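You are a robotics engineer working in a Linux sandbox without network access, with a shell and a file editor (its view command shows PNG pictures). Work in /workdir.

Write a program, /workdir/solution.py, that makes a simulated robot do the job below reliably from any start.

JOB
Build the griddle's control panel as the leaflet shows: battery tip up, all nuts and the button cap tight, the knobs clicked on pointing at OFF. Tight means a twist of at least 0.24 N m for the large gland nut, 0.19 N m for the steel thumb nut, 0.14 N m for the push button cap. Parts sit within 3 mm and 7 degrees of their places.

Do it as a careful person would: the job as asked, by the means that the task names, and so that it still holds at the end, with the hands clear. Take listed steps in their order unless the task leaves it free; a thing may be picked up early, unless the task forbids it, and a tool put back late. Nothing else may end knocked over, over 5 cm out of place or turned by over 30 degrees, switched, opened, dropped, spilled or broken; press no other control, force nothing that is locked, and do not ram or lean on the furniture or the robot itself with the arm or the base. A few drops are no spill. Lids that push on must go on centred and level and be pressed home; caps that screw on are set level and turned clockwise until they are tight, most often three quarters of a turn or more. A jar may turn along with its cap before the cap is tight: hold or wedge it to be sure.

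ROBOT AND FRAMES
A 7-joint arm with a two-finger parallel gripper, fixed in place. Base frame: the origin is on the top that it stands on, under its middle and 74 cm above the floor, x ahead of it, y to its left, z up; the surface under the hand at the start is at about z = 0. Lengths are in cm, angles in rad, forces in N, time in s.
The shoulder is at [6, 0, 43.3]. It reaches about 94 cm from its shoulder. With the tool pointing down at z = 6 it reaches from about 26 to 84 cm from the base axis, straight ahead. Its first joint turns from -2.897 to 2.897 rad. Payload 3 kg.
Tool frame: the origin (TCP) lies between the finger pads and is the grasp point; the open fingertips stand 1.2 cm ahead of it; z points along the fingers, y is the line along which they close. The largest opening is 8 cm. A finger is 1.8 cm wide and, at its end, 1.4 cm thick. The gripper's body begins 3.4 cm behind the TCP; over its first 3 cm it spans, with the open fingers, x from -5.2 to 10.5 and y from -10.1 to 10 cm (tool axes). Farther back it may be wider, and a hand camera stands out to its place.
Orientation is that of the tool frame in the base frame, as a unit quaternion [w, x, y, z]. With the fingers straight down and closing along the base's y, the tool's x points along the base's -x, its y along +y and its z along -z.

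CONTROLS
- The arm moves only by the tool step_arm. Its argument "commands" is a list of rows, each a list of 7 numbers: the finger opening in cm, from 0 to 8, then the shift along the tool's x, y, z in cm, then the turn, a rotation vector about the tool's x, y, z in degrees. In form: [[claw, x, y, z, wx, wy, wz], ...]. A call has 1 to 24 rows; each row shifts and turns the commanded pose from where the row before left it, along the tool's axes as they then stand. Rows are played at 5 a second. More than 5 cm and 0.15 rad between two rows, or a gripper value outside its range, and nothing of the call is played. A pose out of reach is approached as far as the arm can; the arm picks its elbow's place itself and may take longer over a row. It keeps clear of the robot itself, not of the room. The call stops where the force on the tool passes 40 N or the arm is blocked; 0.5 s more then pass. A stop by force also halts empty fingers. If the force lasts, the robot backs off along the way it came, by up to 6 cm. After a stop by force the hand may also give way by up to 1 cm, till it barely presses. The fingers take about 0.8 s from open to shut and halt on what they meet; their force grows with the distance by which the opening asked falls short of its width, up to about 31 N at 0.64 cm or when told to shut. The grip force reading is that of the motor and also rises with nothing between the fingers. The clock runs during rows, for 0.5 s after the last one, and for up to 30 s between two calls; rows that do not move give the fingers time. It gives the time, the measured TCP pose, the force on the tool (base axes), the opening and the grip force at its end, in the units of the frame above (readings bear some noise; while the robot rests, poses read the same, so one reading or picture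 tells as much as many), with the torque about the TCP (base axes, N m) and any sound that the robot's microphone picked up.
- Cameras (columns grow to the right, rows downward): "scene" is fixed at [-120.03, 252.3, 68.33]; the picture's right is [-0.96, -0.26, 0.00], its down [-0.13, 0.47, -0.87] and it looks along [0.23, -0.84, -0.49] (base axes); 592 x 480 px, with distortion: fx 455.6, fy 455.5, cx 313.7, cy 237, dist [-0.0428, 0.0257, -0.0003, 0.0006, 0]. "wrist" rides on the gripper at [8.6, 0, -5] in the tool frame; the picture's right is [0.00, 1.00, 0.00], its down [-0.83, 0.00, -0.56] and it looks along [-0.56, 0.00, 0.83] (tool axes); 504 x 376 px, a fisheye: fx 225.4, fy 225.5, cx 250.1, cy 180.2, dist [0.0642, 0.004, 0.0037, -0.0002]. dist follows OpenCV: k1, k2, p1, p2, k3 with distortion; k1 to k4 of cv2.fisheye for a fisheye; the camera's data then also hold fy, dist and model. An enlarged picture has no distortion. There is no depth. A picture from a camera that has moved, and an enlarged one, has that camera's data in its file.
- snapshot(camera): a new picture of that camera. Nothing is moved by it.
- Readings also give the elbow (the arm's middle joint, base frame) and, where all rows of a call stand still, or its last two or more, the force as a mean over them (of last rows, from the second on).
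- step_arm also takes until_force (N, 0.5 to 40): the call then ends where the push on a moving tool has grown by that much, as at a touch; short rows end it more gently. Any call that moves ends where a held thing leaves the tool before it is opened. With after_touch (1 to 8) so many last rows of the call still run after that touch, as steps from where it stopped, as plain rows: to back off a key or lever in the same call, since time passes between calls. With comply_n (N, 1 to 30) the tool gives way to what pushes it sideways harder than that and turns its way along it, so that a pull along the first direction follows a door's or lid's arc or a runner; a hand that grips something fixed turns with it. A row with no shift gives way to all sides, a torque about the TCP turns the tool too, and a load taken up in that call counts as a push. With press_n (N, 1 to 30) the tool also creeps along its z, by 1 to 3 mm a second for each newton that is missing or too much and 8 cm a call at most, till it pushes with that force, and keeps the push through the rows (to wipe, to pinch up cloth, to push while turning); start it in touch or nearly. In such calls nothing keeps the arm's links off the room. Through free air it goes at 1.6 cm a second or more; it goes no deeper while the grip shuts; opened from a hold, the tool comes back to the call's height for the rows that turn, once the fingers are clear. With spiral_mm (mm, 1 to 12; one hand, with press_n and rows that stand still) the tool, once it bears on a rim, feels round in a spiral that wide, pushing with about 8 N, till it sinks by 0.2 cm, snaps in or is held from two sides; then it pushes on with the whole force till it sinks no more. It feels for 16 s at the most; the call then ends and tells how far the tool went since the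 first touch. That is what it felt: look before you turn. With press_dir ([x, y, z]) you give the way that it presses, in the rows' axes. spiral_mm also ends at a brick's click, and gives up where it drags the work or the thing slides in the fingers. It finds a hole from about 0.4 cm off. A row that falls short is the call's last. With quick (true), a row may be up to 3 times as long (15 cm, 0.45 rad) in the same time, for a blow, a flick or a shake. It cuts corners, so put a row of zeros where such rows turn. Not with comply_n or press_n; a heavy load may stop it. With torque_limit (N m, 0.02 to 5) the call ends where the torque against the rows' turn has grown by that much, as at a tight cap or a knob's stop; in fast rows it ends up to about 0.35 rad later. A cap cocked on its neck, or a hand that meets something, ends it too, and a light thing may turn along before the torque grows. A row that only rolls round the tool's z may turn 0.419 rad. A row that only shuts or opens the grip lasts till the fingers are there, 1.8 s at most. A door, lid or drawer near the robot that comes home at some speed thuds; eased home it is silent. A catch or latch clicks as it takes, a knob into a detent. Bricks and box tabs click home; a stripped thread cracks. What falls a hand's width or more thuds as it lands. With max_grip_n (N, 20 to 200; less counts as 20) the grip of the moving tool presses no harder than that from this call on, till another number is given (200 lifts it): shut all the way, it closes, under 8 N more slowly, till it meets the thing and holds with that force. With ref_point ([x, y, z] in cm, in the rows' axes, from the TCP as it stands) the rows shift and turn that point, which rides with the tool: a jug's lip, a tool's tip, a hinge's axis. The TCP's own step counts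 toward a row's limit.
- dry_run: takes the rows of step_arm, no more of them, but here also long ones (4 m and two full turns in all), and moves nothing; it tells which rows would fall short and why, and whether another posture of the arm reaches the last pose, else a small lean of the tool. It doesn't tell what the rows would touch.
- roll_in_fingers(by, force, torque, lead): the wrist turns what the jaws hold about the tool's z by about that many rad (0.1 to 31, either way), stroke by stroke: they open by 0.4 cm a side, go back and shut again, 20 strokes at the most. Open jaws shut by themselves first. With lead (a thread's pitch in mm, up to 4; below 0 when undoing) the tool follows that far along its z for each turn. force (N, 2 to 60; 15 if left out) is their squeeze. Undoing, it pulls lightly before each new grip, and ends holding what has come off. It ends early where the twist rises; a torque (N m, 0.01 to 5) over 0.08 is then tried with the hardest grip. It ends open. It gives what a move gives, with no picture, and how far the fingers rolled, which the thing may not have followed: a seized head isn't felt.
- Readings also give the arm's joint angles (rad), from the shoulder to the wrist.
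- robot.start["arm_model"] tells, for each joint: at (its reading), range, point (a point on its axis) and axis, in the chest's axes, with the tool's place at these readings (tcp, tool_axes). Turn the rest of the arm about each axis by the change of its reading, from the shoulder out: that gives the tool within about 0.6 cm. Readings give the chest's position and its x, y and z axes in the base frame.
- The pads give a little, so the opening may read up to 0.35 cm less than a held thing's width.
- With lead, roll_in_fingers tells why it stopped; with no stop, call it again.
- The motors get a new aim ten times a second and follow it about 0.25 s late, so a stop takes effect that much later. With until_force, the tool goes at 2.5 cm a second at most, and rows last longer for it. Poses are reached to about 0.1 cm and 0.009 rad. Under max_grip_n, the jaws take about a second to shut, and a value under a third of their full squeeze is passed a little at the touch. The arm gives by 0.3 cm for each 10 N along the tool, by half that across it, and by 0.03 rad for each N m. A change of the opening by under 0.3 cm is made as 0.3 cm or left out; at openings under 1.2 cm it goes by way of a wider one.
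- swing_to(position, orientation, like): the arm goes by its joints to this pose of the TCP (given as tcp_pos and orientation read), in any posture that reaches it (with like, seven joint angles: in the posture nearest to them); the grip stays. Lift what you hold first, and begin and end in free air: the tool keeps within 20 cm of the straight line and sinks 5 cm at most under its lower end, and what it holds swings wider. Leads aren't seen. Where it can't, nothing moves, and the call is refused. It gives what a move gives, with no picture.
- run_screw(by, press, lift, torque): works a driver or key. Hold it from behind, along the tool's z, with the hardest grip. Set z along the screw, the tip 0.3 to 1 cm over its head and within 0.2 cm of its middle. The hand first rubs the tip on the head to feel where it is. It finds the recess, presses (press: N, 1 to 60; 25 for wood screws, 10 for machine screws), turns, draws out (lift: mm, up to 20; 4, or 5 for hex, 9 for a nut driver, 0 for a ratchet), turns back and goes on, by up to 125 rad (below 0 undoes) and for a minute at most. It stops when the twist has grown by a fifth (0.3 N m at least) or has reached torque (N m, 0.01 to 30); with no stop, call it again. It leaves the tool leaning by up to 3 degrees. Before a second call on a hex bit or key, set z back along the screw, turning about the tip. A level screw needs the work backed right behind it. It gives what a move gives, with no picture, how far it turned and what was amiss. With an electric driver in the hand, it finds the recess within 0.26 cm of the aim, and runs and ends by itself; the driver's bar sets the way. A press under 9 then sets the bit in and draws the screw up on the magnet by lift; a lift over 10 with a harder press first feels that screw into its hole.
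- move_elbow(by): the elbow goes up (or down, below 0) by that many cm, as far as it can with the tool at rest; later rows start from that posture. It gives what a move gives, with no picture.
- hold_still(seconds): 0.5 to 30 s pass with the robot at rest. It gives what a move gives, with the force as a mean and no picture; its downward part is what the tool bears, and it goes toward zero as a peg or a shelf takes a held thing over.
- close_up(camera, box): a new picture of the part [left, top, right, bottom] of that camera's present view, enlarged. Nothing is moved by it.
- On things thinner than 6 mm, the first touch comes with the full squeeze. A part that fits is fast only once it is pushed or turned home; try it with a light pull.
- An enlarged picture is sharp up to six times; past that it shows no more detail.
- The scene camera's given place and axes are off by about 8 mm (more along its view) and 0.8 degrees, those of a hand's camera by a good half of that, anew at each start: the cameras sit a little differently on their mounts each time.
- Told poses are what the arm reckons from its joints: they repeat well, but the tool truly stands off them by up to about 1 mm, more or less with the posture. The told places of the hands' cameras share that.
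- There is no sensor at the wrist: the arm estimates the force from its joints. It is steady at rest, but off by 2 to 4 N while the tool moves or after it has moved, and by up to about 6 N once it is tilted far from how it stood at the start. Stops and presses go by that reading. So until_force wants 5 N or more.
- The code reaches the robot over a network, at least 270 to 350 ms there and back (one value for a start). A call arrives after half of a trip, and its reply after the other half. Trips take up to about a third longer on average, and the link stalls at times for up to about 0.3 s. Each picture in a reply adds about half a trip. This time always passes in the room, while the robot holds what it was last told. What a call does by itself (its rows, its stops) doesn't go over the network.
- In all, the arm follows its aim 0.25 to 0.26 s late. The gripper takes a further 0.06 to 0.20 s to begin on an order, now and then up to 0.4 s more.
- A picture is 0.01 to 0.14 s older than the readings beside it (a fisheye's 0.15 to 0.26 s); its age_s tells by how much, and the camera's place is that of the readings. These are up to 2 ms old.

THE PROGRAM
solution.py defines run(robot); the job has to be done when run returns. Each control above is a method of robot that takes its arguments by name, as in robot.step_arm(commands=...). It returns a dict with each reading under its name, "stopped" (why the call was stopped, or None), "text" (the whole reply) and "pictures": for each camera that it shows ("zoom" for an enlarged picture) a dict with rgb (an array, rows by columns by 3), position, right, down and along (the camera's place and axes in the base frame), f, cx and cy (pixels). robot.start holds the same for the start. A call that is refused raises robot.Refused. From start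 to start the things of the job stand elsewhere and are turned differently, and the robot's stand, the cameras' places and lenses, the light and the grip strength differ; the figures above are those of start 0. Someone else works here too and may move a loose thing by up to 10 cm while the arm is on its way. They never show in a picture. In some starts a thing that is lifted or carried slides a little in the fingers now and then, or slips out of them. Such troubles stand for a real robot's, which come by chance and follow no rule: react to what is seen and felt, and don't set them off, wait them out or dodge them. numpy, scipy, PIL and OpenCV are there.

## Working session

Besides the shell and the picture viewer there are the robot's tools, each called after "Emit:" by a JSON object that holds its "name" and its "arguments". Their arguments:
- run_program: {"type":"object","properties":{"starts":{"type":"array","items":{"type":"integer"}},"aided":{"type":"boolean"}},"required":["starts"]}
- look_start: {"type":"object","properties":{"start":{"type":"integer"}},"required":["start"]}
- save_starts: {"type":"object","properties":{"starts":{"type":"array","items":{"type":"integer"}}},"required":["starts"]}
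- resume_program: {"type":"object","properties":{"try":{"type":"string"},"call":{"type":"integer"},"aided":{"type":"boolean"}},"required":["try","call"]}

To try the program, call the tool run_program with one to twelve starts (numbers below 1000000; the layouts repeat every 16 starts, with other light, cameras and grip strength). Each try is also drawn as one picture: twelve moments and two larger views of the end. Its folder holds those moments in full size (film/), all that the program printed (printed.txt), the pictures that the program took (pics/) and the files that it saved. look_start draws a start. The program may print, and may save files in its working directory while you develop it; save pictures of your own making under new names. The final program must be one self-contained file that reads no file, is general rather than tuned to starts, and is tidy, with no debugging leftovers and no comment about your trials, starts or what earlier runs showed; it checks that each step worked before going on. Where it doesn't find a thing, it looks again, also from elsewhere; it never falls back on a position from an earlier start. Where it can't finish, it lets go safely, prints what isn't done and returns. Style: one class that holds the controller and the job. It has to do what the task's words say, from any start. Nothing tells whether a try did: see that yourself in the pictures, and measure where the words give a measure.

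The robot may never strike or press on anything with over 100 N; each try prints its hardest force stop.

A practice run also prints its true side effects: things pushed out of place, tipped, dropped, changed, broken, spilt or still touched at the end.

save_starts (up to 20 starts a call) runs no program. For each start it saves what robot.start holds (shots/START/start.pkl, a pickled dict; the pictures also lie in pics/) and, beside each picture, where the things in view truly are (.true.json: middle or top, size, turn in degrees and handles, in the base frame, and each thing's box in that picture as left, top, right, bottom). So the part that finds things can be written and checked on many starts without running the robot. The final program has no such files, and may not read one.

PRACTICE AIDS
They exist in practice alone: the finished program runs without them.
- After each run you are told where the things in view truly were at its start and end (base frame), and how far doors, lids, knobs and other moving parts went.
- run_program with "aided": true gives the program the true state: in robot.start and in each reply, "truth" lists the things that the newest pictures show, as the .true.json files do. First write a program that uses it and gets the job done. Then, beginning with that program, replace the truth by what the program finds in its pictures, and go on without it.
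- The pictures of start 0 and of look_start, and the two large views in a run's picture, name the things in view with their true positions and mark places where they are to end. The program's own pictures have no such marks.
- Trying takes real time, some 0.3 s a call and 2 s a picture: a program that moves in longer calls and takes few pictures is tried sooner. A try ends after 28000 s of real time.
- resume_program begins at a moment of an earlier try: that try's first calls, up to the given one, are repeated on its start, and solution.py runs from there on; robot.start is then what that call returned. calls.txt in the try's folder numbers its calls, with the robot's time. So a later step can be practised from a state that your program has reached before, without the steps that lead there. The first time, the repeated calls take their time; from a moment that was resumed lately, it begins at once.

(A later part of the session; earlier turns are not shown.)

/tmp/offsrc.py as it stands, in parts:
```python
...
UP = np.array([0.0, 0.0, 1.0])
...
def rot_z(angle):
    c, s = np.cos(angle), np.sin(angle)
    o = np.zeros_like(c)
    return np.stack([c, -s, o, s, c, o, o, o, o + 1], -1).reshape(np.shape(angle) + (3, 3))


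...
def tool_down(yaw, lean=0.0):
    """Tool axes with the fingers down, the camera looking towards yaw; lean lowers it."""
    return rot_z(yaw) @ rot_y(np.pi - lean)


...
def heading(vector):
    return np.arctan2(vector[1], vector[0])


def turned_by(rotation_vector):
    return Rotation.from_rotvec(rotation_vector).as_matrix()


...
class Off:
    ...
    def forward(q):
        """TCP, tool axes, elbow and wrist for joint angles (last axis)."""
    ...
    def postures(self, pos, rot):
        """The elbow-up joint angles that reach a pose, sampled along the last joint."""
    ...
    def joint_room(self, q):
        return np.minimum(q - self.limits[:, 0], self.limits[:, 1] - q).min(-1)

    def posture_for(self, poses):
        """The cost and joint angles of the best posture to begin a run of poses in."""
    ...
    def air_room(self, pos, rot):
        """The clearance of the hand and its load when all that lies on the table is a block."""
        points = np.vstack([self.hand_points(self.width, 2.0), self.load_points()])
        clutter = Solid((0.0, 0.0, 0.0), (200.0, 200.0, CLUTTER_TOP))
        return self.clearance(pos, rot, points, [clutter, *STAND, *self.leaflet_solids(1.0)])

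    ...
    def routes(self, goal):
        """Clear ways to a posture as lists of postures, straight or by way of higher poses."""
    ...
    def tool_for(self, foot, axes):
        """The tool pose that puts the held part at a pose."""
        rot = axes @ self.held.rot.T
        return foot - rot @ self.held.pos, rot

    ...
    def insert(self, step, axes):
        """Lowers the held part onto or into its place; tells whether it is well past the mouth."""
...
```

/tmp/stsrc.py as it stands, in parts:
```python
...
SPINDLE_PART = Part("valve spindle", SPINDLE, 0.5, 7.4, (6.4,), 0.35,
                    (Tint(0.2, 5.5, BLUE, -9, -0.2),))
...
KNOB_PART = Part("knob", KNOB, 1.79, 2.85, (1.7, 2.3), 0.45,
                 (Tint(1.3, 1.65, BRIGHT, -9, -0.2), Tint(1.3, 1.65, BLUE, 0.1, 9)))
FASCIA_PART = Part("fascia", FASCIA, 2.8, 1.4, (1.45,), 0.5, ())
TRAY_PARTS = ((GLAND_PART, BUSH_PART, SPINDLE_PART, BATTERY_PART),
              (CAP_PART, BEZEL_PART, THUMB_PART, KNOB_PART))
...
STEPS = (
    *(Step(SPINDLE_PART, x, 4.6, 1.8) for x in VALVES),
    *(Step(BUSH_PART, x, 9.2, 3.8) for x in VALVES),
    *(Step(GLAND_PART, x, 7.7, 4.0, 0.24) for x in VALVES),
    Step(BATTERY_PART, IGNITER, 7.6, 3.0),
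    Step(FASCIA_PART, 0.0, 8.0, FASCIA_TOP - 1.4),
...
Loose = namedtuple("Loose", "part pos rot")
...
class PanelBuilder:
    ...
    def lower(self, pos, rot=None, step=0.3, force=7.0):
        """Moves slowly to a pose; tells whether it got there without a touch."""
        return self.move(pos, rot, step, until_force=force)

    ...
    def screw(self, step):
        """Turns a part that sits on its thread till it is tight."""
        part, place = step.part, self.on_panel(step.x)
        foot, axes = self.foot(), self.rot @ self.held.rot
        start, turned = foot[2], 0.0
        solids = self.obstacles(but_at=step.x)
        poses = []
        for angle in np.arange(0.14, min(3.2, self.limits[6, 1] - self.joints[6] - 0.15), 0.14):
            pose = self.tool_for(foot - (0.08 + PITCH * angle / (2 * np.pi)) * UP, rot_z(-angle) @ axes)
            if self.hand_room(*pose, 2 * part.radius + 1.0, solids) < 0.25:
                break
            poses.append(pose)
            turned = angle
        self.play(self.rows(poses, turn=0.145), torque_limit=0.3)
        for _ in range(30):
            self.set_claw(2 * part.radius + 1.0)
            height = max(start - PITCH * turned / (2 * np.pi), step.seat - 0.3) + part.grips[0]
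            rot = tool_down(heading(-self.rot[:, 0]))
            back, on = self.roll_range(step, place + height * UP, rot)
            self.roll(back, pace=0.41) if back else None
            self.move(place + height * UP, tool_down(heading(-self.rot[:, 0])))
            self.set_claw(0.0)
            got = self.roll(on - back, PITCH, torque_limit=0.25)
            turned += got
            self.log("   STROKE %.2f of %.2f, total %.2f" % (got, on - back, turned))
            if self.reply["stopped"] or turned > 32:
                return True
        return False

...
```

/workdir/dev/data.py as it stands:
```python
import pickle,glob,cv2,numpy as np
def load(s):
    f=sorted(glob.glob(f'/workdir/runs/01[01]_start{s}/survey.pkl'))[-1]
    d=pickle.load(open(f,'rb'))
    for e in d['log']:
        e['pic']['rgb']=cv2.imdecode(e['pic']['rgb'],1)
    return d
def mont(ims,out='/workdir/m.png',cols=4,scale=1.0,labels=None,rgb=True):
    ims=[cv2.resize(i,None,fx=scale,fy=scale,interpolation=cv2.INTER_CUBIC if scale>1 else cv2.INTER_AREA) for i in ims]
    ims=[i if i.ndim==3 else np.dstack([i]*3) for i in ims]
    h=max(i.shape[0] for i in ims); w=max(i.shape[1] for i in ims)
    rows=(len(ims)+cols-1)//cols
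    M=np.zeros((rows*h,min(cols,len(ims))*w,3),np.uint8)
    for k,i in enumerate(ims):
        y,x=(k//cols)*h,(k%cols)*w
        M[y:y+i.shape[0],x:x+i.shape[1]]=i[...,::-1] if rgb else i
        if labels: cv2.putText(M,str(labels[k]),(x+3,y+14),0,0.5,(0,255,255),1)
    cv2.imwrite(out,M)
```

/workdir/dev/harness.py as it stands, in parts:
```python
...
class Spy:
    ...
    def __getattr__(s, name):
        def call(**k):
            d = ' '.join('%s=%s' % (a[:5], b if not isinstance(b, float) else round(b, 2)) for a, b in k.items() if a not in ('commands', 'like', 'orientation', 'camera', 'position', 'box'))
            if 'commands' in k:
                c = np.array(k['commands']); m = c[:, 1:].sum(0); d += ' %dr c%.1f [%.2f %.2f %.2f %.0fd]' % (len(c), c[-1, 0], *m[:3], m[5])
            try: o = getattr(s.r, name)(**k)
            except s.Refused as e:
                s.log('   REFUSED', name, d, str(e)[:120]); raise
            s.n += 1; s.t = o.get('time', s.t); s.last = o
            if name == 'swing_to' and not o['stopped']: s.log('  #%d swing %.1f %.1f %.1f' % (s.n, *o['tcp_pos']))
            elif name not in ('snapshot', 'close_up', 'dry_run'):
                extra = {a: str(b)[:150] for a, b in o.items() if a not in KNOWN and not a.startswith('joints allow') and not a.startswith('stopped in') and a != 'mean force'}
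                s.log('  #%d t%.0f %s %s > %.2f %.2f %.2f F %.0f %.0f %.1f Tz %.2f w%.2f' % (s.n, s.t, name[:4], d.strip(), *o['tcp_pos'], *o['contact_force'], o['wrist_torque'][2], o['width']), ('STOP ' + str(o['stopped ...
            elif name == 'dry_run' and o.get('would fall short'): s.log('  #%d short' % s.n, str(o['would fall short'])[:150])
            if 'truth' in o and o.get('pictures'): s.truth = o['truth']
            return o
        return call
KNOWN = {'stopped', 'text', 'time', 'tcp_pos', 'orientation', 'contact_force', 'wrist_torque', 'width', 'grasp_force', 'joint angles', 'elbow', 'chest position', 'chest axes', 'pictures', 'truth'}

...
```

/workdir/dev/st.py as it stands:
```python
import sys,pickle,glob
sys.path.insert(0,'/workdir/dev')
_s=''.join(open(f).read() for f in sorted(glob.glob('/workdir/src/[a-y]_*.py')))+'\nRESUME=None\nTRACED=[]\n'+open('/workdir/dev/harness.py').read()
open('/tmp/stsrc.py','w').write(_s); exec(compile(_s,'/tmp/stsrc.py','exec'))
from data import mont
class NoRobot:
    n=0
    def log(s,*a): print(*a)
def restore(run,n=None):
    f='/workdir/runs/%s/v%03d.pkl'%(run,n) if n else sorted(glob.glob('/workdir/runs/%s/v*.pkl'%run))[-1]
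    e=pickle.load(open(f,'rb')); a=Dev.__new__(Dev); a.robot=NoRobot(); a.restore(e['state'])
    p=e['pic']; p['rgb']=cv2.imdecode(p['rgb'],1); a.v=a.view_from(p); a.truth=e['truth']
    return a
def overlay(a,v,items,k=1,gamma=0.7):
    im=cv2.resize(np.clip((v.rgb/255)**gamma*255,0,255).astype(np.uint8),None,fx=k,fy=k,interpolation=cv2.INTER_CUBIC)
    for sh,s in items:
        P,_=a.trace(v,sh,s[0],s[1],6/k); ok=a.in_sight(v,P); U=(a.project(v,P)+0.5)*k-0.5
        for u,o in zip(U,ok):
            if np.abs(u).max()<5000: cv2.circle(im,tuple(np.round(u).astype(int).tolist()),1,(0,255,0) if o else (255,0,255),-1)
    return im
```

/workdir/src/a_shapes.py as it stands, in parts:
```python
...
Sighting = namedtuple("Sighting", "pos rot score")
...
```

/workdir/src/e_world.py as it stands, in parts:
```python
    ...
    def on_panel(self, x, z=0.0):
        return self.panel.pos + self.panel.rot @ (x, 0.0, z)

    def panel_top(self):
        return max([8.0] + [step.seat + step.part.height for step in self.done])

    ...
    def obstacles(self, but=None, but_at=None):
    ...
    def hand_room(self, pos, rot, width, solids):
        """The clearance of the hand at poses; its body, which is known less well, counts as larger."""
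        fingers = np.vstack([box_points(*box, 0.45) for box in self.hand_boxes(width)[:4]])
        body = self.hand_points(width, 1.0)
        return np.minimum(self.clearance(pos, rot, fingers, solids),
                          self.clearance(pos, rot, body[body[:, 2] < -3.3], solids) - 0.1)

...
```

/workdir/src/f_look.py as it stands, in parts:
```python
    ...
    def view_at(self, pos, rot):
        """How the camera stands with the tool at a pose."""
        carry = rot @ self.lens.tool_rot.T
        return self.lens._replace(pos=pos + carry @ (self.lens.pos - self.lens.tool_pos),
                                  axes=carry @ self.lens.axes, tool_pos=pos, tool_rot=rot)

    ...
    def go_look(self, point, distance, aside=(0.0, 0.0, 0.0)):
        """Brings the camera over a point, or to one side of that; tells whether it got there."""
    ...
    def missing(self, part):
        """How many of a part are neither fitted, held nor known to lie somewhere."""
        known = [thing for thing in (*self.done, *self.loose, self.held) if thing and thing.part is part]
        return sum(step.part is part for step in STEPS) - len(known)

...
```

Emit:
{"name": "run_program", "arguments": {"starts": [8,9,10,11,12,13,14,15]}}

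```text
start 8: the program ran to its end; ended at 87 s after 45 calls; force stops 0; side effects: none; picture: runs/018_start8/film.png
truly, at the start (base frame, cm): gas manifold middle [25.4, 14.5, 4.0], turned -94.0 degrees; black fascia panel middle [38.4, 13.6, 0.7], turned -96.0 degrees; brass valve spindle middle [38.8, 52.0, 4.1], turned -93.0 degrees; white seal bush middle [41.6, 36.8, 1.2], turned 146.0 degrees; chrome bezel middle [26.1, -13.2, 1.2], turned 26.0 degrees; brass valve spindle middle [38.1, 40.0, 4.1], turned -93.0 degrees; white seal bush middle [22.1, 47.3, 1.2], turned 175.0 degrees; chrome bezel middle [29.0, -19.5, 1.2], turned -90.0 degrees; red igniter battery middle [38.4, 46.0, 2.9], turned -93.0 degrees; large gland nut middle [25.6, 54.9, 1.3], turned 86.0 degrees; steel thumb nut middle [20.7, -8.5, 1.2], turned -90.0 degrees; burner knob middle [37.1, -8.1, 1.8], turned -150.0 degrees; large gland nut middle [24.7, 42.6, 1.3], turned 129.0 degrees; steel thumb nut middle [20.7, -14.7, 1.2], turned -90.0 degrees; burner knob middle [39.1, -23.4, 1.8], turned -117.0 degrees; push button cap middle [22.5, -22.8, 1.6], turned 83.0 degrees
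truly, at the end (base frame, cm): gas manifold middle [25.4, 14.5, 4.0], turned -94.0 degrees; black fascia panel middle [38.4, 13.6, 0.7], turned -96.0 degrees; brass valve spindle middle [38.8, 52.0, 4.1], turned -93.0 degrees; white seal bush middle [41.6, 36.8, 1.2], turned 146.0 degrees; chrome bezel middle [26.1, -13.2, 1.2], turned 26.0 degrees; brass valve spindle middle [38.1, 40.0, 4.1], turned -93.0 degrees; white seal bush middle [22.1, 47.3, 1.2], turned 175.0 degrees; chrome bezel middle [29.0, -19.5, 1.2], turned -90.0 degrees; red igniter battery middle [38.4, 46.0, 2.9], turned -93.0 degrees; large gland nut middle [25.6, 54.9, 1.3], turned 86.0 degrees; steel thumb nut middle [20.7, -8.5, 1.2], turned -90.0 degrees; burner knob middle [37.1, -8.1, 1.8], turned -150.0 degrees; large gland nut middle [24.7, 42.6, 1.3], turned 129.0 degrees; steel thumb nut middle [20.7, -14.7, 1.2], turned -90.0 degrees; burner knob middle [39.1, -23.4, 1.8], turned -117.0 degrees; push button cap middle [22.5, -22.8, 1.6], turned 83.0 degrees
15 leaflet 0.78 fascia ends from leaflet [np.float64(-5.6), np.float64(-7.3), np.float64(-8.9)] from panel [np.float64(13.9), np.float64(13.3), np.float64(12.7)]
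calls 39 time 87 cpu 22

start 9: the program ran to its end; ended at 72 s after 34 calls; force stops 0; side effects: none; picture: runs/018_start9/film.png
truly, at the start (base frame, cm): gas manifold middle [38.5, 6.0, 4.0], turned -135.0 degrees; black fascia panel middle [49.5, -5.2, 0.7], turned -136.0 degrees; brass valve spindle middle [73.5, 19.8, 4.1], turned -135.0 degrees; white seal bush middle [69.2, 29.0, 1.2], turned -40.0 degrees; chrome bezel middle [20.3, -16.8, 1.2], turned -94.0 degrees; brass valve spindle middle [65.1, 11.3, 4.1], turned -135.0 degrees; white seal bush middle [60.5, 24.7, 1.2], turned -163.0 degrees; chrome bezel middle [18.5, -25.0, 1.2], turned -45.0 degrees; large gland nut middle [56.8, 31.0, 1.3], turned 19.0 degrees; steel thumb nut middle [29.8, -17.0, 1.2], turned -56.0 degrees; burner knob middle [27.5, -25.0, 1.8], turned -117.0 degrees; large gland nut middle [55.2, 17.5, 1.3], turned -154.0 degrees; steel thumb nut middle [14.8, -14.4, 1.2], turned -135.0 degrees; burner knob middle [23.5, -29.8, 1.8], turned -135.0 degrees
truly, at the end (base frame, cm): gas manifold middle [38.5, 6.0, 4.0], turned -135.0 degrees; black fascia panel middle [49.5, -5.2, 0.7], turned -136.0 degrees; brass valve spindle middle [73.5, 19.8, 4.1], turned -135.0 degrees; white seal bush middle [69.2, 29.0, 1.2], turned -40.0 degrees; chrome bezel middle [20.3, -16.8, 1.2], turned -94.0 degrees; brass valve spindle middle [65.1, 11.3, 4.1], turned -135.0 degrees; white seal bush middle [60.5, 24.7, 1.2], turned -163.0 degrees; chrome bezel middle [18.5, -25.0, 1.2], turned -45.0 degrees; red igniter battery middle [69.3, 15.6, 2.9], turned -135.0 degrees; large gland nut middle [56.8, 31.0, 1.3], turned 19.0 degrees; steel thumb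 nut middle [29.8, -17.0, 1.2], turned -56.0 degrees; burner knob middle [27.5, -25.0, 1.8], turned -117.0 degrees; large gland nut middle [55.2, 17.5, 1.3], turned -154.0 degrees; steel thumb nut middle [14.8, -14.4, 1.2], turned -135.0 degrees; burner knob middle [23.5, -29.8, 1.8], turned -135.0 degrees; push button cap middle [13.4, -19.4, 1.6], turned -162.0 degrees
15 leaflet 0.72 fascia ends from leaflet [np.float64(-7.4), np.float64(-7.2), np.float64(-7.0)] from panel [np.float64(16.5), np.float64(16.0), np.float64(15.6)]
calls 34 time 72 cpu 21

start 10: the program ran to its end; ended at 67 s after 30 calls; force stops 0; side effects: none; picture: runs/018_start10/film.png
truly, at the start (base frame, cm): gas manifold middle [24.7, -10.1, 4.0], turned -90.0 degrees; black fascia panel middle [38.9, -10.4, 0.7], turned -84.0 degrees; brass valve spindle middle [38.3, 28.4, 4.1], turned -88.0 degrees; white seal bush middle [30.7, 29.0, 1.2], turned -178.0 degrees; chrome bezel middle [28.9, -34.4, 1.2], turned -92.0 degrees; brass valve spindle middle [38.7, 16.4, 4.1], turned -88.0 degrees; white seal bush middle [33.5, 8.1, 0.8], turned -94.0 degrees; chrome bezel middle [30.6, -47.3, 1.2], turned -133.0 degrees; red igniter battery middle [41.7, 22.5, 2.9], turned -116.0 degrees; large gland nut middle [19.0, 30.4, 1.3], turned -2.0 degrees; steel thumb nut middle [21.9, -31.9, 1.2], turned -93.0 degrees; burner knob middle [36.2, -36.7, 1.8], turned 37.0 degrees; large gland nut middle [24.2, 17.7, 1.3], turned 54.0 degrees; steel thumb nut middle [20.4, -38.3, 1.2], turned -92.0 degrees; burner knob middle [37.3, -43.6, 1.8], turned -92.0 degrees; push button cap middle [20.2, -45.0, 1.6], turned -92.0 degrees
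truly, at the end (base frame, cm): gas manifold middle [24.7, -10.1, 4.0], turned -90.0 degrees; black fascia panel middle [38.9, -10.4, 0.7], turned -84.0 degrees; brass valve spindle middle [38.3, 28.4, 4.1], turned -88.0 degrees; white seal bush middle [30.7, 29.0, 1.2], turned -178.0 degrees; chrome bezel middle [28.9, -34.4, 1.2], turned -92.0 degrees; brass valve spindle middle [38.7, 16.4, 4.1], turned -88.0 degrees; white seal bush middle [33.5, 8.1, 0.8], turned -94.0 degrees; chrome bezel middle [30.6, -47.3, 1.2], turned -133.0 degrees; red igniter battery middle [41.7, 22.5, 2.9], turned -116.0 degrees; large gland nut middle [19.0, 30.4, 1.3], turned -2.0 degrees; steel thumb nut middle [21.9, -31.9, 1.2], turned -93.0 degrees; burner knob middle [36.2, -36.7, 1.8], turned 37.0 degrees; large gland nut middle [24.2, 17.7, 1.3], turned 54.0 degrees; steel thumb nut middle [20.4, -38.3, 1.2], turned -92.0 degrees; burner knob middle [37.3, -43.6, 1.8], turned -92.0 degrees; push button cap middle [20.2, -45.0, 1.6], turned -92.0 degrees
15 leaflet 0.66 fascia ends from leaflet [np.float64(-8.2), np.float64(-6.8), np.float64(-5.3)] from panel [np.float64(12.9), np.float64(14.5), np.float64(16.1)]
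calls 30 time 66 cpu 19

start 11: the program ran to its end; ended at 79 s after 37 calls; force stops 0; side effects: none; picture: runs/018_start11/film.png
truly, at the start (base frame, cm): gas manifold middle [25.2, 19.0, 4.0], turned -90.0 degrees; black fascia panel middle [36.9, 19.5, 0.7], turned -88.0 degrees; brass valve spindle middle [38.0, 56.0, 4.1], turned -90.0 degrees; white seal bush middle [38.8, 40.6, 1.2], turned 57.0 degrees; chrome bezel middle [27.5, -5.3, 1.2], turned -102.0 degrees; brass valve spindle middle [38.0, 44.0, 4.1], turned -90.0 degrees; white seal bush middle [26.7, 45.6, 1.2], turned -22.0 degrees; chrome bezel middle [26.7, -14.1, 1.2], turned -70.0 degrees; red igniter battery middle [41.7, 49.5, 2.9], turned -11.0 degrees; large gland nut middle [25.2, 55.0, 1.3], turned 39.0 degrees; steel thumb nut middle [20.7, -3.5, 1.2], turned -90.0 degrees; burner knob middle [37.7, -5.5, 1.8], turned -90.0 degrees; large gland nut middle [20.0, 42.1, 1.3], turned -110.0 degrees; steel thumb nut middle [20.7, -9.7, 1.2], turned -90.0 degrees; burner knob middle [34.5, -11.9, 1.8], turned 69.0 degrees; push button cap middle [20.7, -16.4, 1.6], turned -90.0 degrees
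truly, at the end (base frame, cm): gas manifold middle [25.2, 19.0, 4.0], turned -90.0 degrees; black fascia panel middle [36.9, 19.5, 0.7], turned -88.0 degrees; brass valve spindle middle [38.0, 56.0, 4.1], turned -90.0 degrees; white seal bush middle [38.8, 40.6, 1.2], turned 57.0 degrees; chrome bezel middle [27.5, -5.3, 1.2], turned -102.0 degrees; brass valve spindle middle [38.0, 44.0, 4.1], turned -90.0 degrees; white seal bush middle [26.7, 45.6, 1.2], turned -22.0 degrees; chrome bezel middle [26.7, -14.1, 1.2], turned -70.0 degrees; red igniter battery middle [41.7, 49.5, 2.9], turned -11.0 degrees; large gland nut middle [25.2, 55.0, 1.3], turned 39.0 degrees; steel thumb nut middle [20.7, -3.5, 1.2], turned -90.0 degrees; burner knob middle [37.7, -5.5, 1.8], turned -90.0 degrees; large gland nut middle [20.0, 42.1, 1.3], turned -110.0 degrees; steel thumb nut middle [20.7, -9.7, 1.2], turned -90.0 degrees; burner knob middle [34.5, -11.9, 1.8], turned 69.0 degrees; push button cap middle [20.7, -16.4, 1.6], turned -90.0 degrees
15 leaflet 0.73 fascia ends from leaflet [np.float64(-10.3), np.float64(-9.4), np.float64(-8.5)] from panel [np.float64(11.5), np.float64(11.9), np.float64(12.2)]
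calls 36 time 78 cpu 23

start 12: the program ran to its end; ended at 84 s after 35 calls; force stops 0; side effects: none; picture: runs/018_start12/film.png
truly, at the start (base frame, cm): gas manifold middle [31.2, -2.3, 4.0], turned -134.0 degrees; black fascia panel middle [43.4, -14.2, 0.7], turned -135.0 degrees; brass valve spindle middle [66.7, 12.9, 4.1], turned -135.0 degrees; white seal bush middle [67.4, 16.6, 1.2], turned 154.0 degrees; chrome bezel middle [15.8, -22.8, 1.2], turned -133.0 degrees; brass valve spindle middle [58.2, 4.3, 4.1], turned -135.0 degrees; white seal bush middle [54.9, 8.2, 1.2], turned 177.0 degrees; red igniter battery middle [60.1, 16.6, 2.9], turned -100.0 degrees; large gland nut middle [57.8, 22.3, 1.3], turned -16.0 degrees; burner knob middle [23.7, -25.0, 1.8], turned 160.0 degrees; large gland nut middle [47.5, 17.0, 1.3], turned -135.0 degrees; burner knob middle [16.1, -35.3, 1.8], turned -133.0 degrees; control panel leaflet middle [53.8, -25.5, 13.3], turned -137.0 degrees; valve part tray middle [56.4, 14.6, 0.8], turned -135.0 degrees; knob tray middle [13.1, -26.4, 0.7], turned -133.0 degrees; camp grill firebox middle [29.2, 0.2, -11.4], turned -135.0 degrees
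truly, at the end (base frame, cm): gas manifold middle [31.2, -2.3, 4.0], turned -134.0 degrees; black fascia panel middle [43.4, -14.2, 0.7], turned -135.0 degrees; brass valve spindle middle [66.7, 12.9, 4.1], turned -135.0 degrees; chrome bezel middle [15.8, -22.8, 1.2], turned -133.0 degrees; brass valve spindle middle [58.2, 4.3, 4.1], turned -135.0 degrees; white seal bush middle [54.9, 8.2, 1.2], turned 177.0 degrees; chrome bezel middle [11.5, -29.4, 1.2], turned -109.0 degrees; red igniter battery middle [60.1, 16.6, 2.9], turned -100.0 degrees; large gland nut middle [57.8, 22.3, 1.3], turned -16.0 degrees; steel thumb nut middle [10.6, -18.1, 1.2], turned -75.0 degrees; burner knob middle [23.7, -25.0, 1.8], turned 160.0 degrees; large gland nut middle [47.5, 17.0, 1.3], turned -135.0 degrees; steel thumb nut middle [6.9, -20.3, 1.2], turned -133.0 degrees; burner knob middle [16.1, -35.3, 1.8], turned -133.0 degrees; push button cap middle [2.3, -25.2, 1.6], turned -133.0 degrees; knob tray middle [13.1, -26.4, 0.7], turned -133.0 degrees
15 leaflet 0.70 fascia ends from leaflet [np.float64(-6.1), np.float64(-5.5), np.float64(-4.9)] from panel [np.float64(17.6), np.float64(17.4), np.float64(17.1)]
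calls 35 time 83 cpu 24

start 13: the program ran to its end; ended at 77 s after 45 calls; force stops 0; side effects: none; picture: runs/018_start13/film.png
truly, at the start (base frame, cm): gas manifold middle [23.5, 11.6, 4.0], turned -90.0 degrees; black fascia panel middle [39.8, 10.9, 0.7], turned -88.0 degrees; brass valve spindle middle [38.0, 46.0, 4.1], turned -90.0 degrees; white seal bush middle [41.4, 39.9, 1.2], turned -154.0 degrees; chrome bezel middle [29.5, -14.2, 1.2], turned -92.0 degrees; brass valve spindle middle [38.0, 34.0, 4.1], turned -90.0 degrees; white seal bush middle [26.2, 31.4, 1.2], turned -81.0 degrees; chrome bezel middle [29.2, -23.2, 1.2], turned -92.0 degrees; red igniter battery middle [38.0, 40.0, 2.9], turned -90.0 degrees; large gland nut middle [21.1, 46.7, 1.3], turned 80.0 degrees; steel thumb nut middle [21.3, -11.9, 1.2], turned -92.0 degrees; burner knob middle [37.2, -12.8, 1.8], turned -74.0 degrees; large gland nut middle [23.0, 38.2, 1.3], turned 114.0 degrees; steel thumb nut middle [21.1, -18.1, 1.2], turned -92.0 degrees; burner knob middle [35.9, -26.8, 1.8], turned 34.0 degrees; push button cap middle [23.1, -24.9, 1.6], turned 115.0 degrees
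truly, at the end (base frame, cm): gas manifold middle [23.5, 11.6, 4.0], turned -90.0 degrees; black fascia panel middle [39.8, 10.9, 0.7], turned -88.0 degrees; brass valve spindle middle [38.0, 46.0, 4.1], turned -90.0 degrees; white seal bush middle [41.4, 39.9, 1.2], turned -154.0 degrees; chrome bezel middle [29.5, -14.2, 1.2], turned -92.0 degrees; brass valve spindle middle [38.0, 34.0, 4.1], turned -90.0 degrees; white seal bush middle [26.2, 31.4, 1.2], turned -81.0 degrees; chrome bezel middle [29.2, -23.2, 1.2], turned -92.0 degrees; red igniter battery middle [38.0, 40.0, 2.9], turned -90.0 degrees; large gland nut middle [21.1, 46.7, 1.3], turned 80.0 degrees; steel thumb nut middle [21.3, -11.9, 1.2], turned -92.0 degrees; burner knob middle [37.2, -12.8, 1.8], turned -74.0 degrees; large gland nut middle [23.0, 38.2, 1.3], turned 114.0 degrees; steel thumb nut middle [21.1, -18.1, 1.2], turned -92.0 degrees; burner knob middle [35.9, -26.8, 1.8], turned 34.0 degrees; push button cap middle [23.1, -24.9, 1.6], turned 115.0 degrees
15 leaflet 0.81 fascia ends from leaflet [np.float64(-6.8), np.float64(-6.2), np.float64(-5.5)] from panel [np.float64(16.1), np.float64(16.6), np.float64(17.2)]
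calls 33 time 76 cpu 20

start 14: the program ran to its end; ended at 85 s after 44 calls; force stops 0; side effects: none; picture: runs/018_start14/film.png
truly, at the start (base frame, cm): gas manifold middle [28.5, -6.7, 4.0], turned -128.0 degrees; black fascia panel middle [38.2, -18.4, 0.7], turned -130.0 degrees; brass valve spindle middle [62.9, 9.2, 4.1], turned -135.0 degrees; white seal bush middle [57.7, 20.0, 1.2], turned 66.0 degrees; chrome bezel middle [16.6, -27.2, 1.2], turned -28.0 degrees; brass valve spindle middle [54.4, 0.7, 4.1], turned -135.0 degrees; white seal bush middle [48.5, -1.8, 0.8], turned 97.0 degrees; chrome bezel middle [6.9, -33.9, 1.2], turned -138.0 degrees; red igniter battery middle [58.7, 5.0, 2.9], turned -135.0 degrees; large gland nut middle [52.6, 18.1, 1.3], turned 150.0 degrees; steel thumb nut middle [12.0, -22.6, 1.2], turned 156.0 degrees; burner knob middle [19.4, -34.3, 1.8], turned -138.0 degrees; large gland nut middle [40.9, 12.8, 1.3], turned 14.0 degrees; steel thumb nut middle [8.1, -26.0, 1.2], turned -5.0 degrees; burner knob middle [14.4, -40.3, 1.8], turned 90.0 degrees; control panel leaflet middle [51.5, -28.6, 13.3], turned -135.0 degrees
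truly, at the end (base frame, cm): gas manifold middle [28.5, -6.7, 4.0], turned -128.0 degrees; black fascia panel middle [38.2, -18.4, 0.7], turned -130.0 degrees; brass valve spindle middle [62.9, 9.2, 4.1], turned -135.0 degrees; white seal bush middle [57.7, 20.0, 1.2], turned 66.0 degrees; chrome bezel middle [16.6, -27.2, 1.2], turned -28.0 degrees; brass valve spindle middle [54.4, 0.7, 4.1], turned -135.0 degrees; white seal bush middle [48.5, -1.8, 0.8], turned 97.0 degrees; chrome bezel middle [6.9, -33.9, 1.2], turned -138.0 degrees; red igniter battery middle [58.7, 5.0, 2.9], turned -135.0 degrees; large gland nut middle [52.6, 18.1, 1.3], turned 150.0 degrees; steel thumb nut middle [12.0, -22.6, 1.2], turned 156.0 degrees; burner knob middle [19.4, -34.3, 1.8], turned -138.0 degrees; large gland nut middle [40.9, 12.8, 1.3], turned 14.0 degrees; steel thumb nut middle [8.1, -26.0, 1.2], turned -5.0 degrees; burner knob middle [14.4, -40.3, 1.8], turned 90.0 degrees; push button cap middle [0.5, -30.5, 1.6], turned -171.0 degrees
14 leaflet 0.80 fascia ends from leaflet [np.float64(-8.4), np.float64(-6.8), np.float64(-5.3)] from panel [np.float64(15.5), np.float64(15.0), np.float64(14.5)]
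calls 38 time 85 cpu 20

start 15: the program ran to its end; ended at 81 s after 34 calls; force stops 0; side effects: none; picture: runs/018_start15/film.png
truly, at the start (base frame, cm): gas manifold middle [32.3, -3.2, 4.0], turned -139.0 degrees; black fascia panel middle [41.1, -12.8, 0.7], turned -135.0 degrees; brass valve spindle middle [66.7, 12.3, 4.1], turned -134.0 degrees; white seal bush middle [64.9, 6.2, 1.2], turned 42.0 degrees; chrome bezel middle [15.8, -23.4, 1.2], turned -168.0 degrees; brass valve spindle middle [58.3, 3.7, 4.1], turned -134.0 degrees; white seal bush middle [55.2, 15.1, 1.2], turned 149.0 degrees; chrome bezel middle [7.0, -33.3, 1.2], turned 60.0 degrees; red igniter battery middle [60.8, 6.0, 2.9], turned 81.0 degrees; large gland nut middle [48.2, 22.0, 1.3], turned -69.0 degrees; steel thumb nut middle [14.7, -15.8, 1.2], turned 58.0 degrees; burner knob middle [22.8, -30.5, 1.8], turned -135.0 degrees; large gland nut middle [44.5, 14.5, 1.3], turned 164.0 degrees; steel thumb nut middle [7.8, -21.5, 1.2], turned -135.0 degrees; burner knob middle [16.4, -36.9, 1.8], turned -135.0 degrees; push button cap middle [3.1, -26.2, 1.6], turned -135.0 degrees
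truly, at the end (base frame, cm): gas manifold middle [32.3, -3.2, 4.0], turned -139.0 degrees; black fascia panel middle [41.1, -12.8, 0.7], turned -135.0 degrees; brass valve spindle middle [66.7, 12.3, 4.1], turned -134.0 degrees; white seal bush middle [64.9, 6.2, 1.2], turned 42.0 degrees; chrome bezel middle [15.8, -23.4, 1.2], turned -168.0 degrees; brass valve spindle middle [58.3, 3.7, 4.1], turned -134.0 degrees; white seal bush middle [55.2, 15.1, 1.2], turned 149.0 degrees; chrome bezel middle [7.0, -33.3, 1.2], turned 60.0 degrees; red igniter battery middle [60.8, 6.0, 2.9], turned 81.0 degrees; large gland nut middle [48.2, 22.0, 1.3], turned -69.0 degrees; steel thumb nut middle [14.7, -15.8, 1.2], turned 58.0 degrees; burner knob middle [22.8, -30.5, 1.8], turned -135.0 degrees; large gland nut middle [44.5, 14.5, 1.3], turned 164.0 degrees; steel thumb nut middle [7.8, -21.5, 1.2], turned -135.0 degrees; burner knob middle [16.4, -36.9, 1.8], turned -135.0 degrees; push button cap middle [3.1, -26.2, 1.6], turned -135.0 degrees
15 leaflet 0.79 fascia ends from leaflet [np.float64(-7.4), np.float64(-7.9), np.float64(-8.4)] from panel [np.float64(12.1), np.float64(13.3), np.float64(14.4)]
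calls 34 time 80 cpu 23
```

```bash
cd /workdir; cat > dev/plan.py <<'E'
"""Offline kinematic play-through of the job on the surveyed layouts (no vision, no physics)."""
import sys,re,time; sys.path.insert(0,'/workdir/dev')
from st import *
def layout(s):
    run=glob.glob('/workdir/runs/01[78]_start%d'%s)[0]
    return pickle.load(open(sorted(glob.glob(run+'/c*.pkl'))[-1],'rb'))
class Kin:
    class Refused(Exception): pass
    n=0; t=0.0; verbose=False
    def __init__(s,a): s.a=a; s.q=a.joints.copy(); s.pos,s.rot=a.pos,a.rot; s.w=8.0; s.notes=[]
    def log(s,*x):
        if s.verbose: print(*x)
    def reply(s,stop=None):
        x,y,z,w=Rotation.from_matrix(s.rot).as_quat(); s.n+=1; s.t+=0.9
        return {'orientation':[w,x,y,z],'tcp_pos':s.pos,'joint angles':s.q,'width':s.w,'contact_force':[0,0,0],'wrist_torque':[0,0,0],'stopped':stop,'text':''}
    def track(s,q,pos,rot):
        o=s.a.postures(pos,rot)
        if not len(o): return None
        d=np.linalg.norm(o-q,axis=1); return o[d.argmin()] if d.min()<0.9 else None
    def walk(s,rows,fine=False):
        pos,rot=s.pos,s.rot
        for r in rows:
            n=max(1,int(np.linalg.norm(r[1:4])/2),int(np.linalg.norm(r[4:])/8)) if fine else 1
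            p0,r0=pos,rot
            for k in range(1,n+1):
                pos=p0+r0@np.array(r[1:4])*k/n; rot=r0@turned_by(np.radians(r[4:])*k/n); yield r,pos,rot
    def dry_run(s,commands):
        q=s.q
        for r,pos,rot in s.walk(commands,True):
            q=s.track(q,pos,rot)
            if q is None: return {'would fall short':'x'}
        return {}
    def step_arm(s,commands,**k):
        a=s.a; assert 0<len(commands)<=24
        for r,pos,rot in s.walk(commands):
            roll=np.linalg.norm(r[4:6])<1e-6 and np.linalg.norm(r[1:3])<1e-6
            assert np.linalg.norm(r[1:4])<=5 and np.radians(np.linalg.norm(r[4:]))<=(0.419 if roll else 0.15),r
            if r[0]>0: s.w=r[0]
            else: s.w=2*a.part_now.radius-0.05
            q=s.q.copy(); q[6]+=np.radians(r[6])
            if not roll or abs(r[6])<1e-6 or abs(q[6])>2.897: q=s.track(s.q,pos,rot)
            if q is None: s.notes.append('short at %s'%pos.round(1)); return s.reply()
            s.t+=0.2
            stop=a.contact(s,pos,rot,r,k)
            if stop: return s.reply(stop)
            s.q,s.pos,s.rot=q,pos,rot
        return s.reply()
    def swing_to(s,position,orientation,like):
        s.t+=0.5+np.abs(np.array(like)-s.q).max(); s.q=np.array(like); s.pos,s.rot,_,_=s.a.forward(s.q); return s.reply()
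class Sim(Dev):
    step_now=part_now=None; turned=0
    def contact(s,k,pos,rot,r,o):
        st=s.step_now
        if st is None: return
        if s.held and 'until_force' in o and np.linalg.norm((pos+rot@s.held.pos-s.on_panel(st.x))[:2])<1 and (pos+rot@s.held.pos)[2]<st.seat+(0.45 if st.torque else 0) and r[3]>0: return 'touch'
        if 'torque_limit' in o and r[0]==0:
            s.turned+=np.radians(r[6])
            if s.turned>19: return 'torque'
    def snapshot(s): s.robot.t+=0.5; return s.view_at(s.pos,s.rot)
    def zoom(s,p,h): return s.snapshot()
    def locate(s,v,sh,pos,rot,*a,**k): return Sighting(pos,rot,0.9)
    fit=locate
    def pointer_of(s,v,pos,axes): return axes
    def take_stock(s,*a): pass
    def check_leaflet(s,*a): pass
    def check_tray(s,i,aside=(0,0,0)):
        if not s.go_look(s.trays[i].pos,36.0,aside): s.robot.notes.append('no tray look %d'%i)
    def check_fascia(s,*a):
        if not s.go_look([t for t in s.loose if t.part is FASCIA_PART][0].pos,32.0): s.robot.notes.append('no fascia look')
def make(s):
    a=Sim.__new__(Sim); a.restore(layout(s)); a.robot=Kin(a); a.reply=a.robot.reply()
    txt=open(glob.glob('/workdir/runs/01[78]_start%d'%s)[0]+'/log.txt').read()
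    return a
E
cat > t.py <<'E'
import sys; sys.path.insert(0,'dev')
from plan import *
for s in range(16):
    a=make(s); print(s,[p.name for p in (*TRAY_PARTS[0],*TRAY_PARTS[1]) if a.missing(p)], 'panel',a.panel.pos.round(1),'%.0f'%np.degrees(heading(a.panel.rot[:,0])), [a.on_panel(x)[:2].round(1).tolist() for x in (-13.5,0,13.5)], 'knob yaws',[round(np.degrees(heading(t.rot[:,0]))) for t in a.loose if t.part is KNOB_PART])
a=make(0); step=STEPS[1]; a.done=[STEPS[0]]; a.held=Loose(SPINDLE_PART,np.array([0,0,6.4]),np.diag([-1.,1,-1]))
solids=a.obstacles(but_at=step.x); place=a.on_panel(step.x); high=max(step.mouth+3,a.panel_top()+1.2)*UP
for turn in np.arange(0,2*np.pi,np.pi/12):
    axes=a.panel.rot@rot_z(turn); poses=[a.tool_for(place+z,axes) for z in (high,(step.seat+.3)*UP)]
    room=a.hand_room(*poses[1],2,solids); c,q=a.posture_for(poses)
    print('%.0f'%np.degrees(heading(-poses[0][1][:,0])),room.round(2),c,q,len(a.postures(*poses[0])),len(a.postures(*poses[1])),a.air_room(*poses[0]).round(1), None if q is None else next(a.routes(q),None) is not None)
E
python t.py
```

```text
0 [] panel [23.9 14.8 -0. ] -97 [[25.4, 28.3], [23.9, 14.8], [22.3, 1.4]] knob yaws [0, 0]
1 ['seal bush'] panel [24.  25.6  0. ] -80 [[21.7, 38.9], [24.0, 25.6], [26.3, 12.3]] knob yaws [0, 0]
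2 [] panel [37.6  5.2  0. ] -154 [[49.8, 11.0], [37.6, 5.2], [25.4, -0.6]] knob yaws [0, 0]
3 [] panel [30.9 -2.2 -0. ] -139 [[41.1, 6.7], [30.9, -2.2], [20.8, -11.1]] knob yaws [0, 0]
4 [] panel [30.1 -2.1 -0. ] -138 [[40.2, 6.8], [30.1, -2.1], [20.0, -11.1]] knob yaws [0, 0]
5 [] panel [32.3 -2.2  0. ] -137 [[42.0, 7.1], [32.3, -2.2], [22.5, -11.4]] knob yaws [0, 0]
6 [] panel [ 40.4 -23.5  -0. ] 178 [[53.9, -23.9], [40.4, -23.5], [26.9, -23.1]] knob yaws [0, 0]
7 [] panel [25.8 -6.4  0. ] -134 [[35.2, 3.2], [25.8, -6.4], [16.3, -16.0]] knob yaws [0, 0]
8 [] panel [25.1 14.6  0. ] -94 [[26.1, 28.0], [25.1, 14.6], [24.2, 1.1]] knob yaws [0, 0]
9 [] panel [38.2  6.2 -0. ] -135 [[47.7, 15.8], [38.2, 6.2], [28.7, -3.4]] knob yaws [0, 0]
10 [] panel [ 24.4 -10.1   0. ] -91 [[24.5, 3.4], [24.4, -10.1], [24.3, -23.6]] knob yaws [0, 0]
11 [] panel [24.9 19.  -0. ] -90 [[24.8, 32.5], [24.9, 19.0], [25.0, 5.5]] knob yaws [0, 0]
12 [] panel [30.9 -2.2 -0. ] -134 [[40.3, 7.6], [30.9, -2.2], [21.6, -11.9]] knob yaws [0, 0]
13 [] panel [23.3 11.6 -0. ] -90 [[23.3, 25.1], [23.3, 11.6], [23.2, -1.9]] knob yaws [0, 0]
14 ['gland nut'] panel [28.4 -6.5 -0. ] -128 [[36.7, 4.2], [28.4, -6.5], [20.2, -17.2]] knob yaws [0, 0]
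15 [] panel [32.1 -2.9  0. ] -140 [[42.3, 5.8], [32.1, -2.9], [21.8, -11.7]] knob yaws [0, 0]
-97 -1.56 inf [ 1.55  0.24 -1.5   3.03 -1.95 -0.26 -2.58] 82 119 -1.5 True
-82 -2.33 inf [ 1.55  0.24 -1.49  3.02 -1.95 -0.26 -2.84] 81 119 -2.2 True
-67 -1.9 inf [ 1.55  0.24 -1.49  3.02 -1.95 -0.26 -3.1 ] 81 116 -1.8 True
-52 -2.31 inf [ 1.55  0.24 -1.49  3.02 -1.96 -0.26 -3.36] 82 107 -2.2 True
-37 -1.71 inf [ 1.54  0.24 -1.49  3.02 -1.96 -0.26 -3.62] 82 98 -1.6 True
-22 0.21 inf [ 1.39  0.18 -1.3   2.97 -2.19 -0.22 -3.62] 72 98 0.3 True
-7 -0.46 inf [ 1.21  0.16 -1.07  2.92 -2.39 -0.2  -3.62] 63 99 -0.4 True
8 -2.21 inf [ 1.02  0.14 -0.81  2.88 -2.59 -0.2  -3.62] 61 99 -2.1 True
23 -2.5 inf [ 0.82  0.13 -0.54  2.85 -2.79 -0.19 -3.62] 61 99 -2.4 True
38 -2.32 inf [ 0.1   0.13  0.44  2.84  2.85 -0.19 -2.99] 66 104 -2.2 True
53 -0.7 inf [ 0.1   0.13  0.45  2.84  2.85 -0.19 -3.24] 75 113 -0.6 True
68 0.46 inf [ 0.1   0.13  0.45  2.84  2.85 -0.19 -3.5 ] 80 118 0.6 True
83 -1.56 inf [-0.02  0.13  0.61  2.85  2.74 -0.19 -3.62] 76 114 -1.5 True
98 -2.33 inf [-0.22  0.14  0.88  2.89  2.54 -0.2  -3.62] 67 105 -2.2 True
113 -1.9 inf [-0.41  0.16  1.13  2.93  2.34 -0.21 -3.62] 61 99 -1.8 True
128 -2.31 inf [-0.58  0.19  1.35  2.98  2.13 -0.22 -3.62] 61 99 -2.2 True
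143 -1.71 inf [ 1.55  0.24 -1.49  3.02 -1.95 -0.26 -0.48] 62 98 -1.6 True
158 0.21 inf [ 1.55  0.24 -1.49  3.02 -1.95 -0.26 -0.74] 71 98 0.3 True
173 2.6 inf [ 1.54  0.24 -1.49  3.02 -1.96 -0.26 -1.  ] 81 98 1.6 True
-172 2.47 inf [ 1.54  0.24 -1.49  3.02 -1.96 -0.26 -1.26] 81 106 1.6 True
-157 2.59 inf [ 1.54  0.24 -1.49  3.02 -1.96 -0.26 -1.52] 81 116 1.6 True
-142 1.46 inf [ 1.54  0.24 -1.48  3.02 -1.97 -0.25 -1.78] 81 119 1.6 True
-127 1.45 inf [ 1.55  0.24 -1.5   3.03 -1.94 -0.26 -2.07] 82 119 1.6 True
-112 0.46 inf [ 1.55  0.24 -1.5   3.03 -1.94 -0.26 -2.32] 82 118 0.6 True
```

```bash
cd /workdir; cat > t.py <<'E'
import sys; sys.path.insert(0,'dev')
from plan import *
a=make(0); print(a.limits.T); step=STEPS[1]; a.done=[STEPS[0]]; a.held=Loose(SPINDLE_PART,np.array([0,0,6.4]),np.diag([-1.,1,-1]))
place=a.on_panel(step.x); print(place)
for z in (20,17,14,11,8.5):
    q=a.postures(place+z*UP,tool_down(np.radians(-165))); r=a.joint_room(q); o=np.argsort(-r)
    print(z,len(q),r.max().round(2)); 
    for k in o[:2]: print('   ',q[k],r[k].round(2))
    n=np.abs(q[:,4])<1.5
    if n.any(): print('   normal',q[n][r[n].argmax()],r[n].max().round(2))
E
python t.py; grep -n "short" runs/*/log.txt | head; sed -n 1,40p dev/e2.py | cut -c1-200
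```

```text
[[-2.86 -1.73 -2.86  0.1  -2.86 -0.58 -3.65]
 [ 2.86  1.73  2.86  3.04  2.86  3.12  2.08]]
[23.04  7.7  -0.  ]
20 76 0.16
    [-1.15 -0.14  1.4   2.88 -2.68 -0.32 -0.45] 0.16
    [ 2.   -0.14 -1.39  2.88  2.68 -0.32  0.78] 0.16
17 76 0.17
    [-0.13  0.13  0.73  2.86  2.69 -0.2   0.78] 0.17
    [ 1.    0.13 -0.76  2.86 -2.67 -0.2  -0.48] 0.17
14 92 0.19
    [ 0.4   0.22 -0.18  2.84 -2.66 -0.09 -0.51] 0.19
    [ 0.45  0.22  0.18  2.84  2.66 -0.09  0.84] 0.19
11 104 0.22
    [ 0.69  0.34 -0.03  2.82  2.64  0.02  0.9 ] 0.22
    [ 0.16  0.34  0.03  2.82 -2.64  0.02 -0.57] 0.22
8.5 110 0.24
    [ 0.02  0.45  0.13  2.79 -2.61  0.12 -0.66] 0.24
    [ 0.83  0.45 -0.14  2.79  2.61  0.12  0.98] 0.24

def main(a):
    np.set_printoptions(precision=3)
    place = a.on_panel(0.0); rot = tool_down(0.8); p0 = place + 13 * UP
    a.go_to_best([(0, [(p0, rot)])])
    def look(tag):
        v = a.zoom(place + 4 * UP, 3); o = a.robot.last
        seen = a.locate(v, VALVE, place, LEVEL, (0.4, 0.4, 0), STANDING)
        print(tag, 'read', a.pos - p0, 'again', np.array(o.get('tcp_pos', a.pos)) - a.pos, 'cam', v.pos - rot @ (8.6, 0, -5.02) - p0, 'valve', (seen.pos - place)[:2])
    look('swing')
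    for row in ([0,0,0],[0,0,0],[0,0,1],[0,0,-1],[0,0,1],[0,0,-1],[1,0,0],[-1,0,0],[0,0,3],[0,0,-3]):
        a.play([[8.0, *row, 0, 0, 0]]); look(str(row))
```

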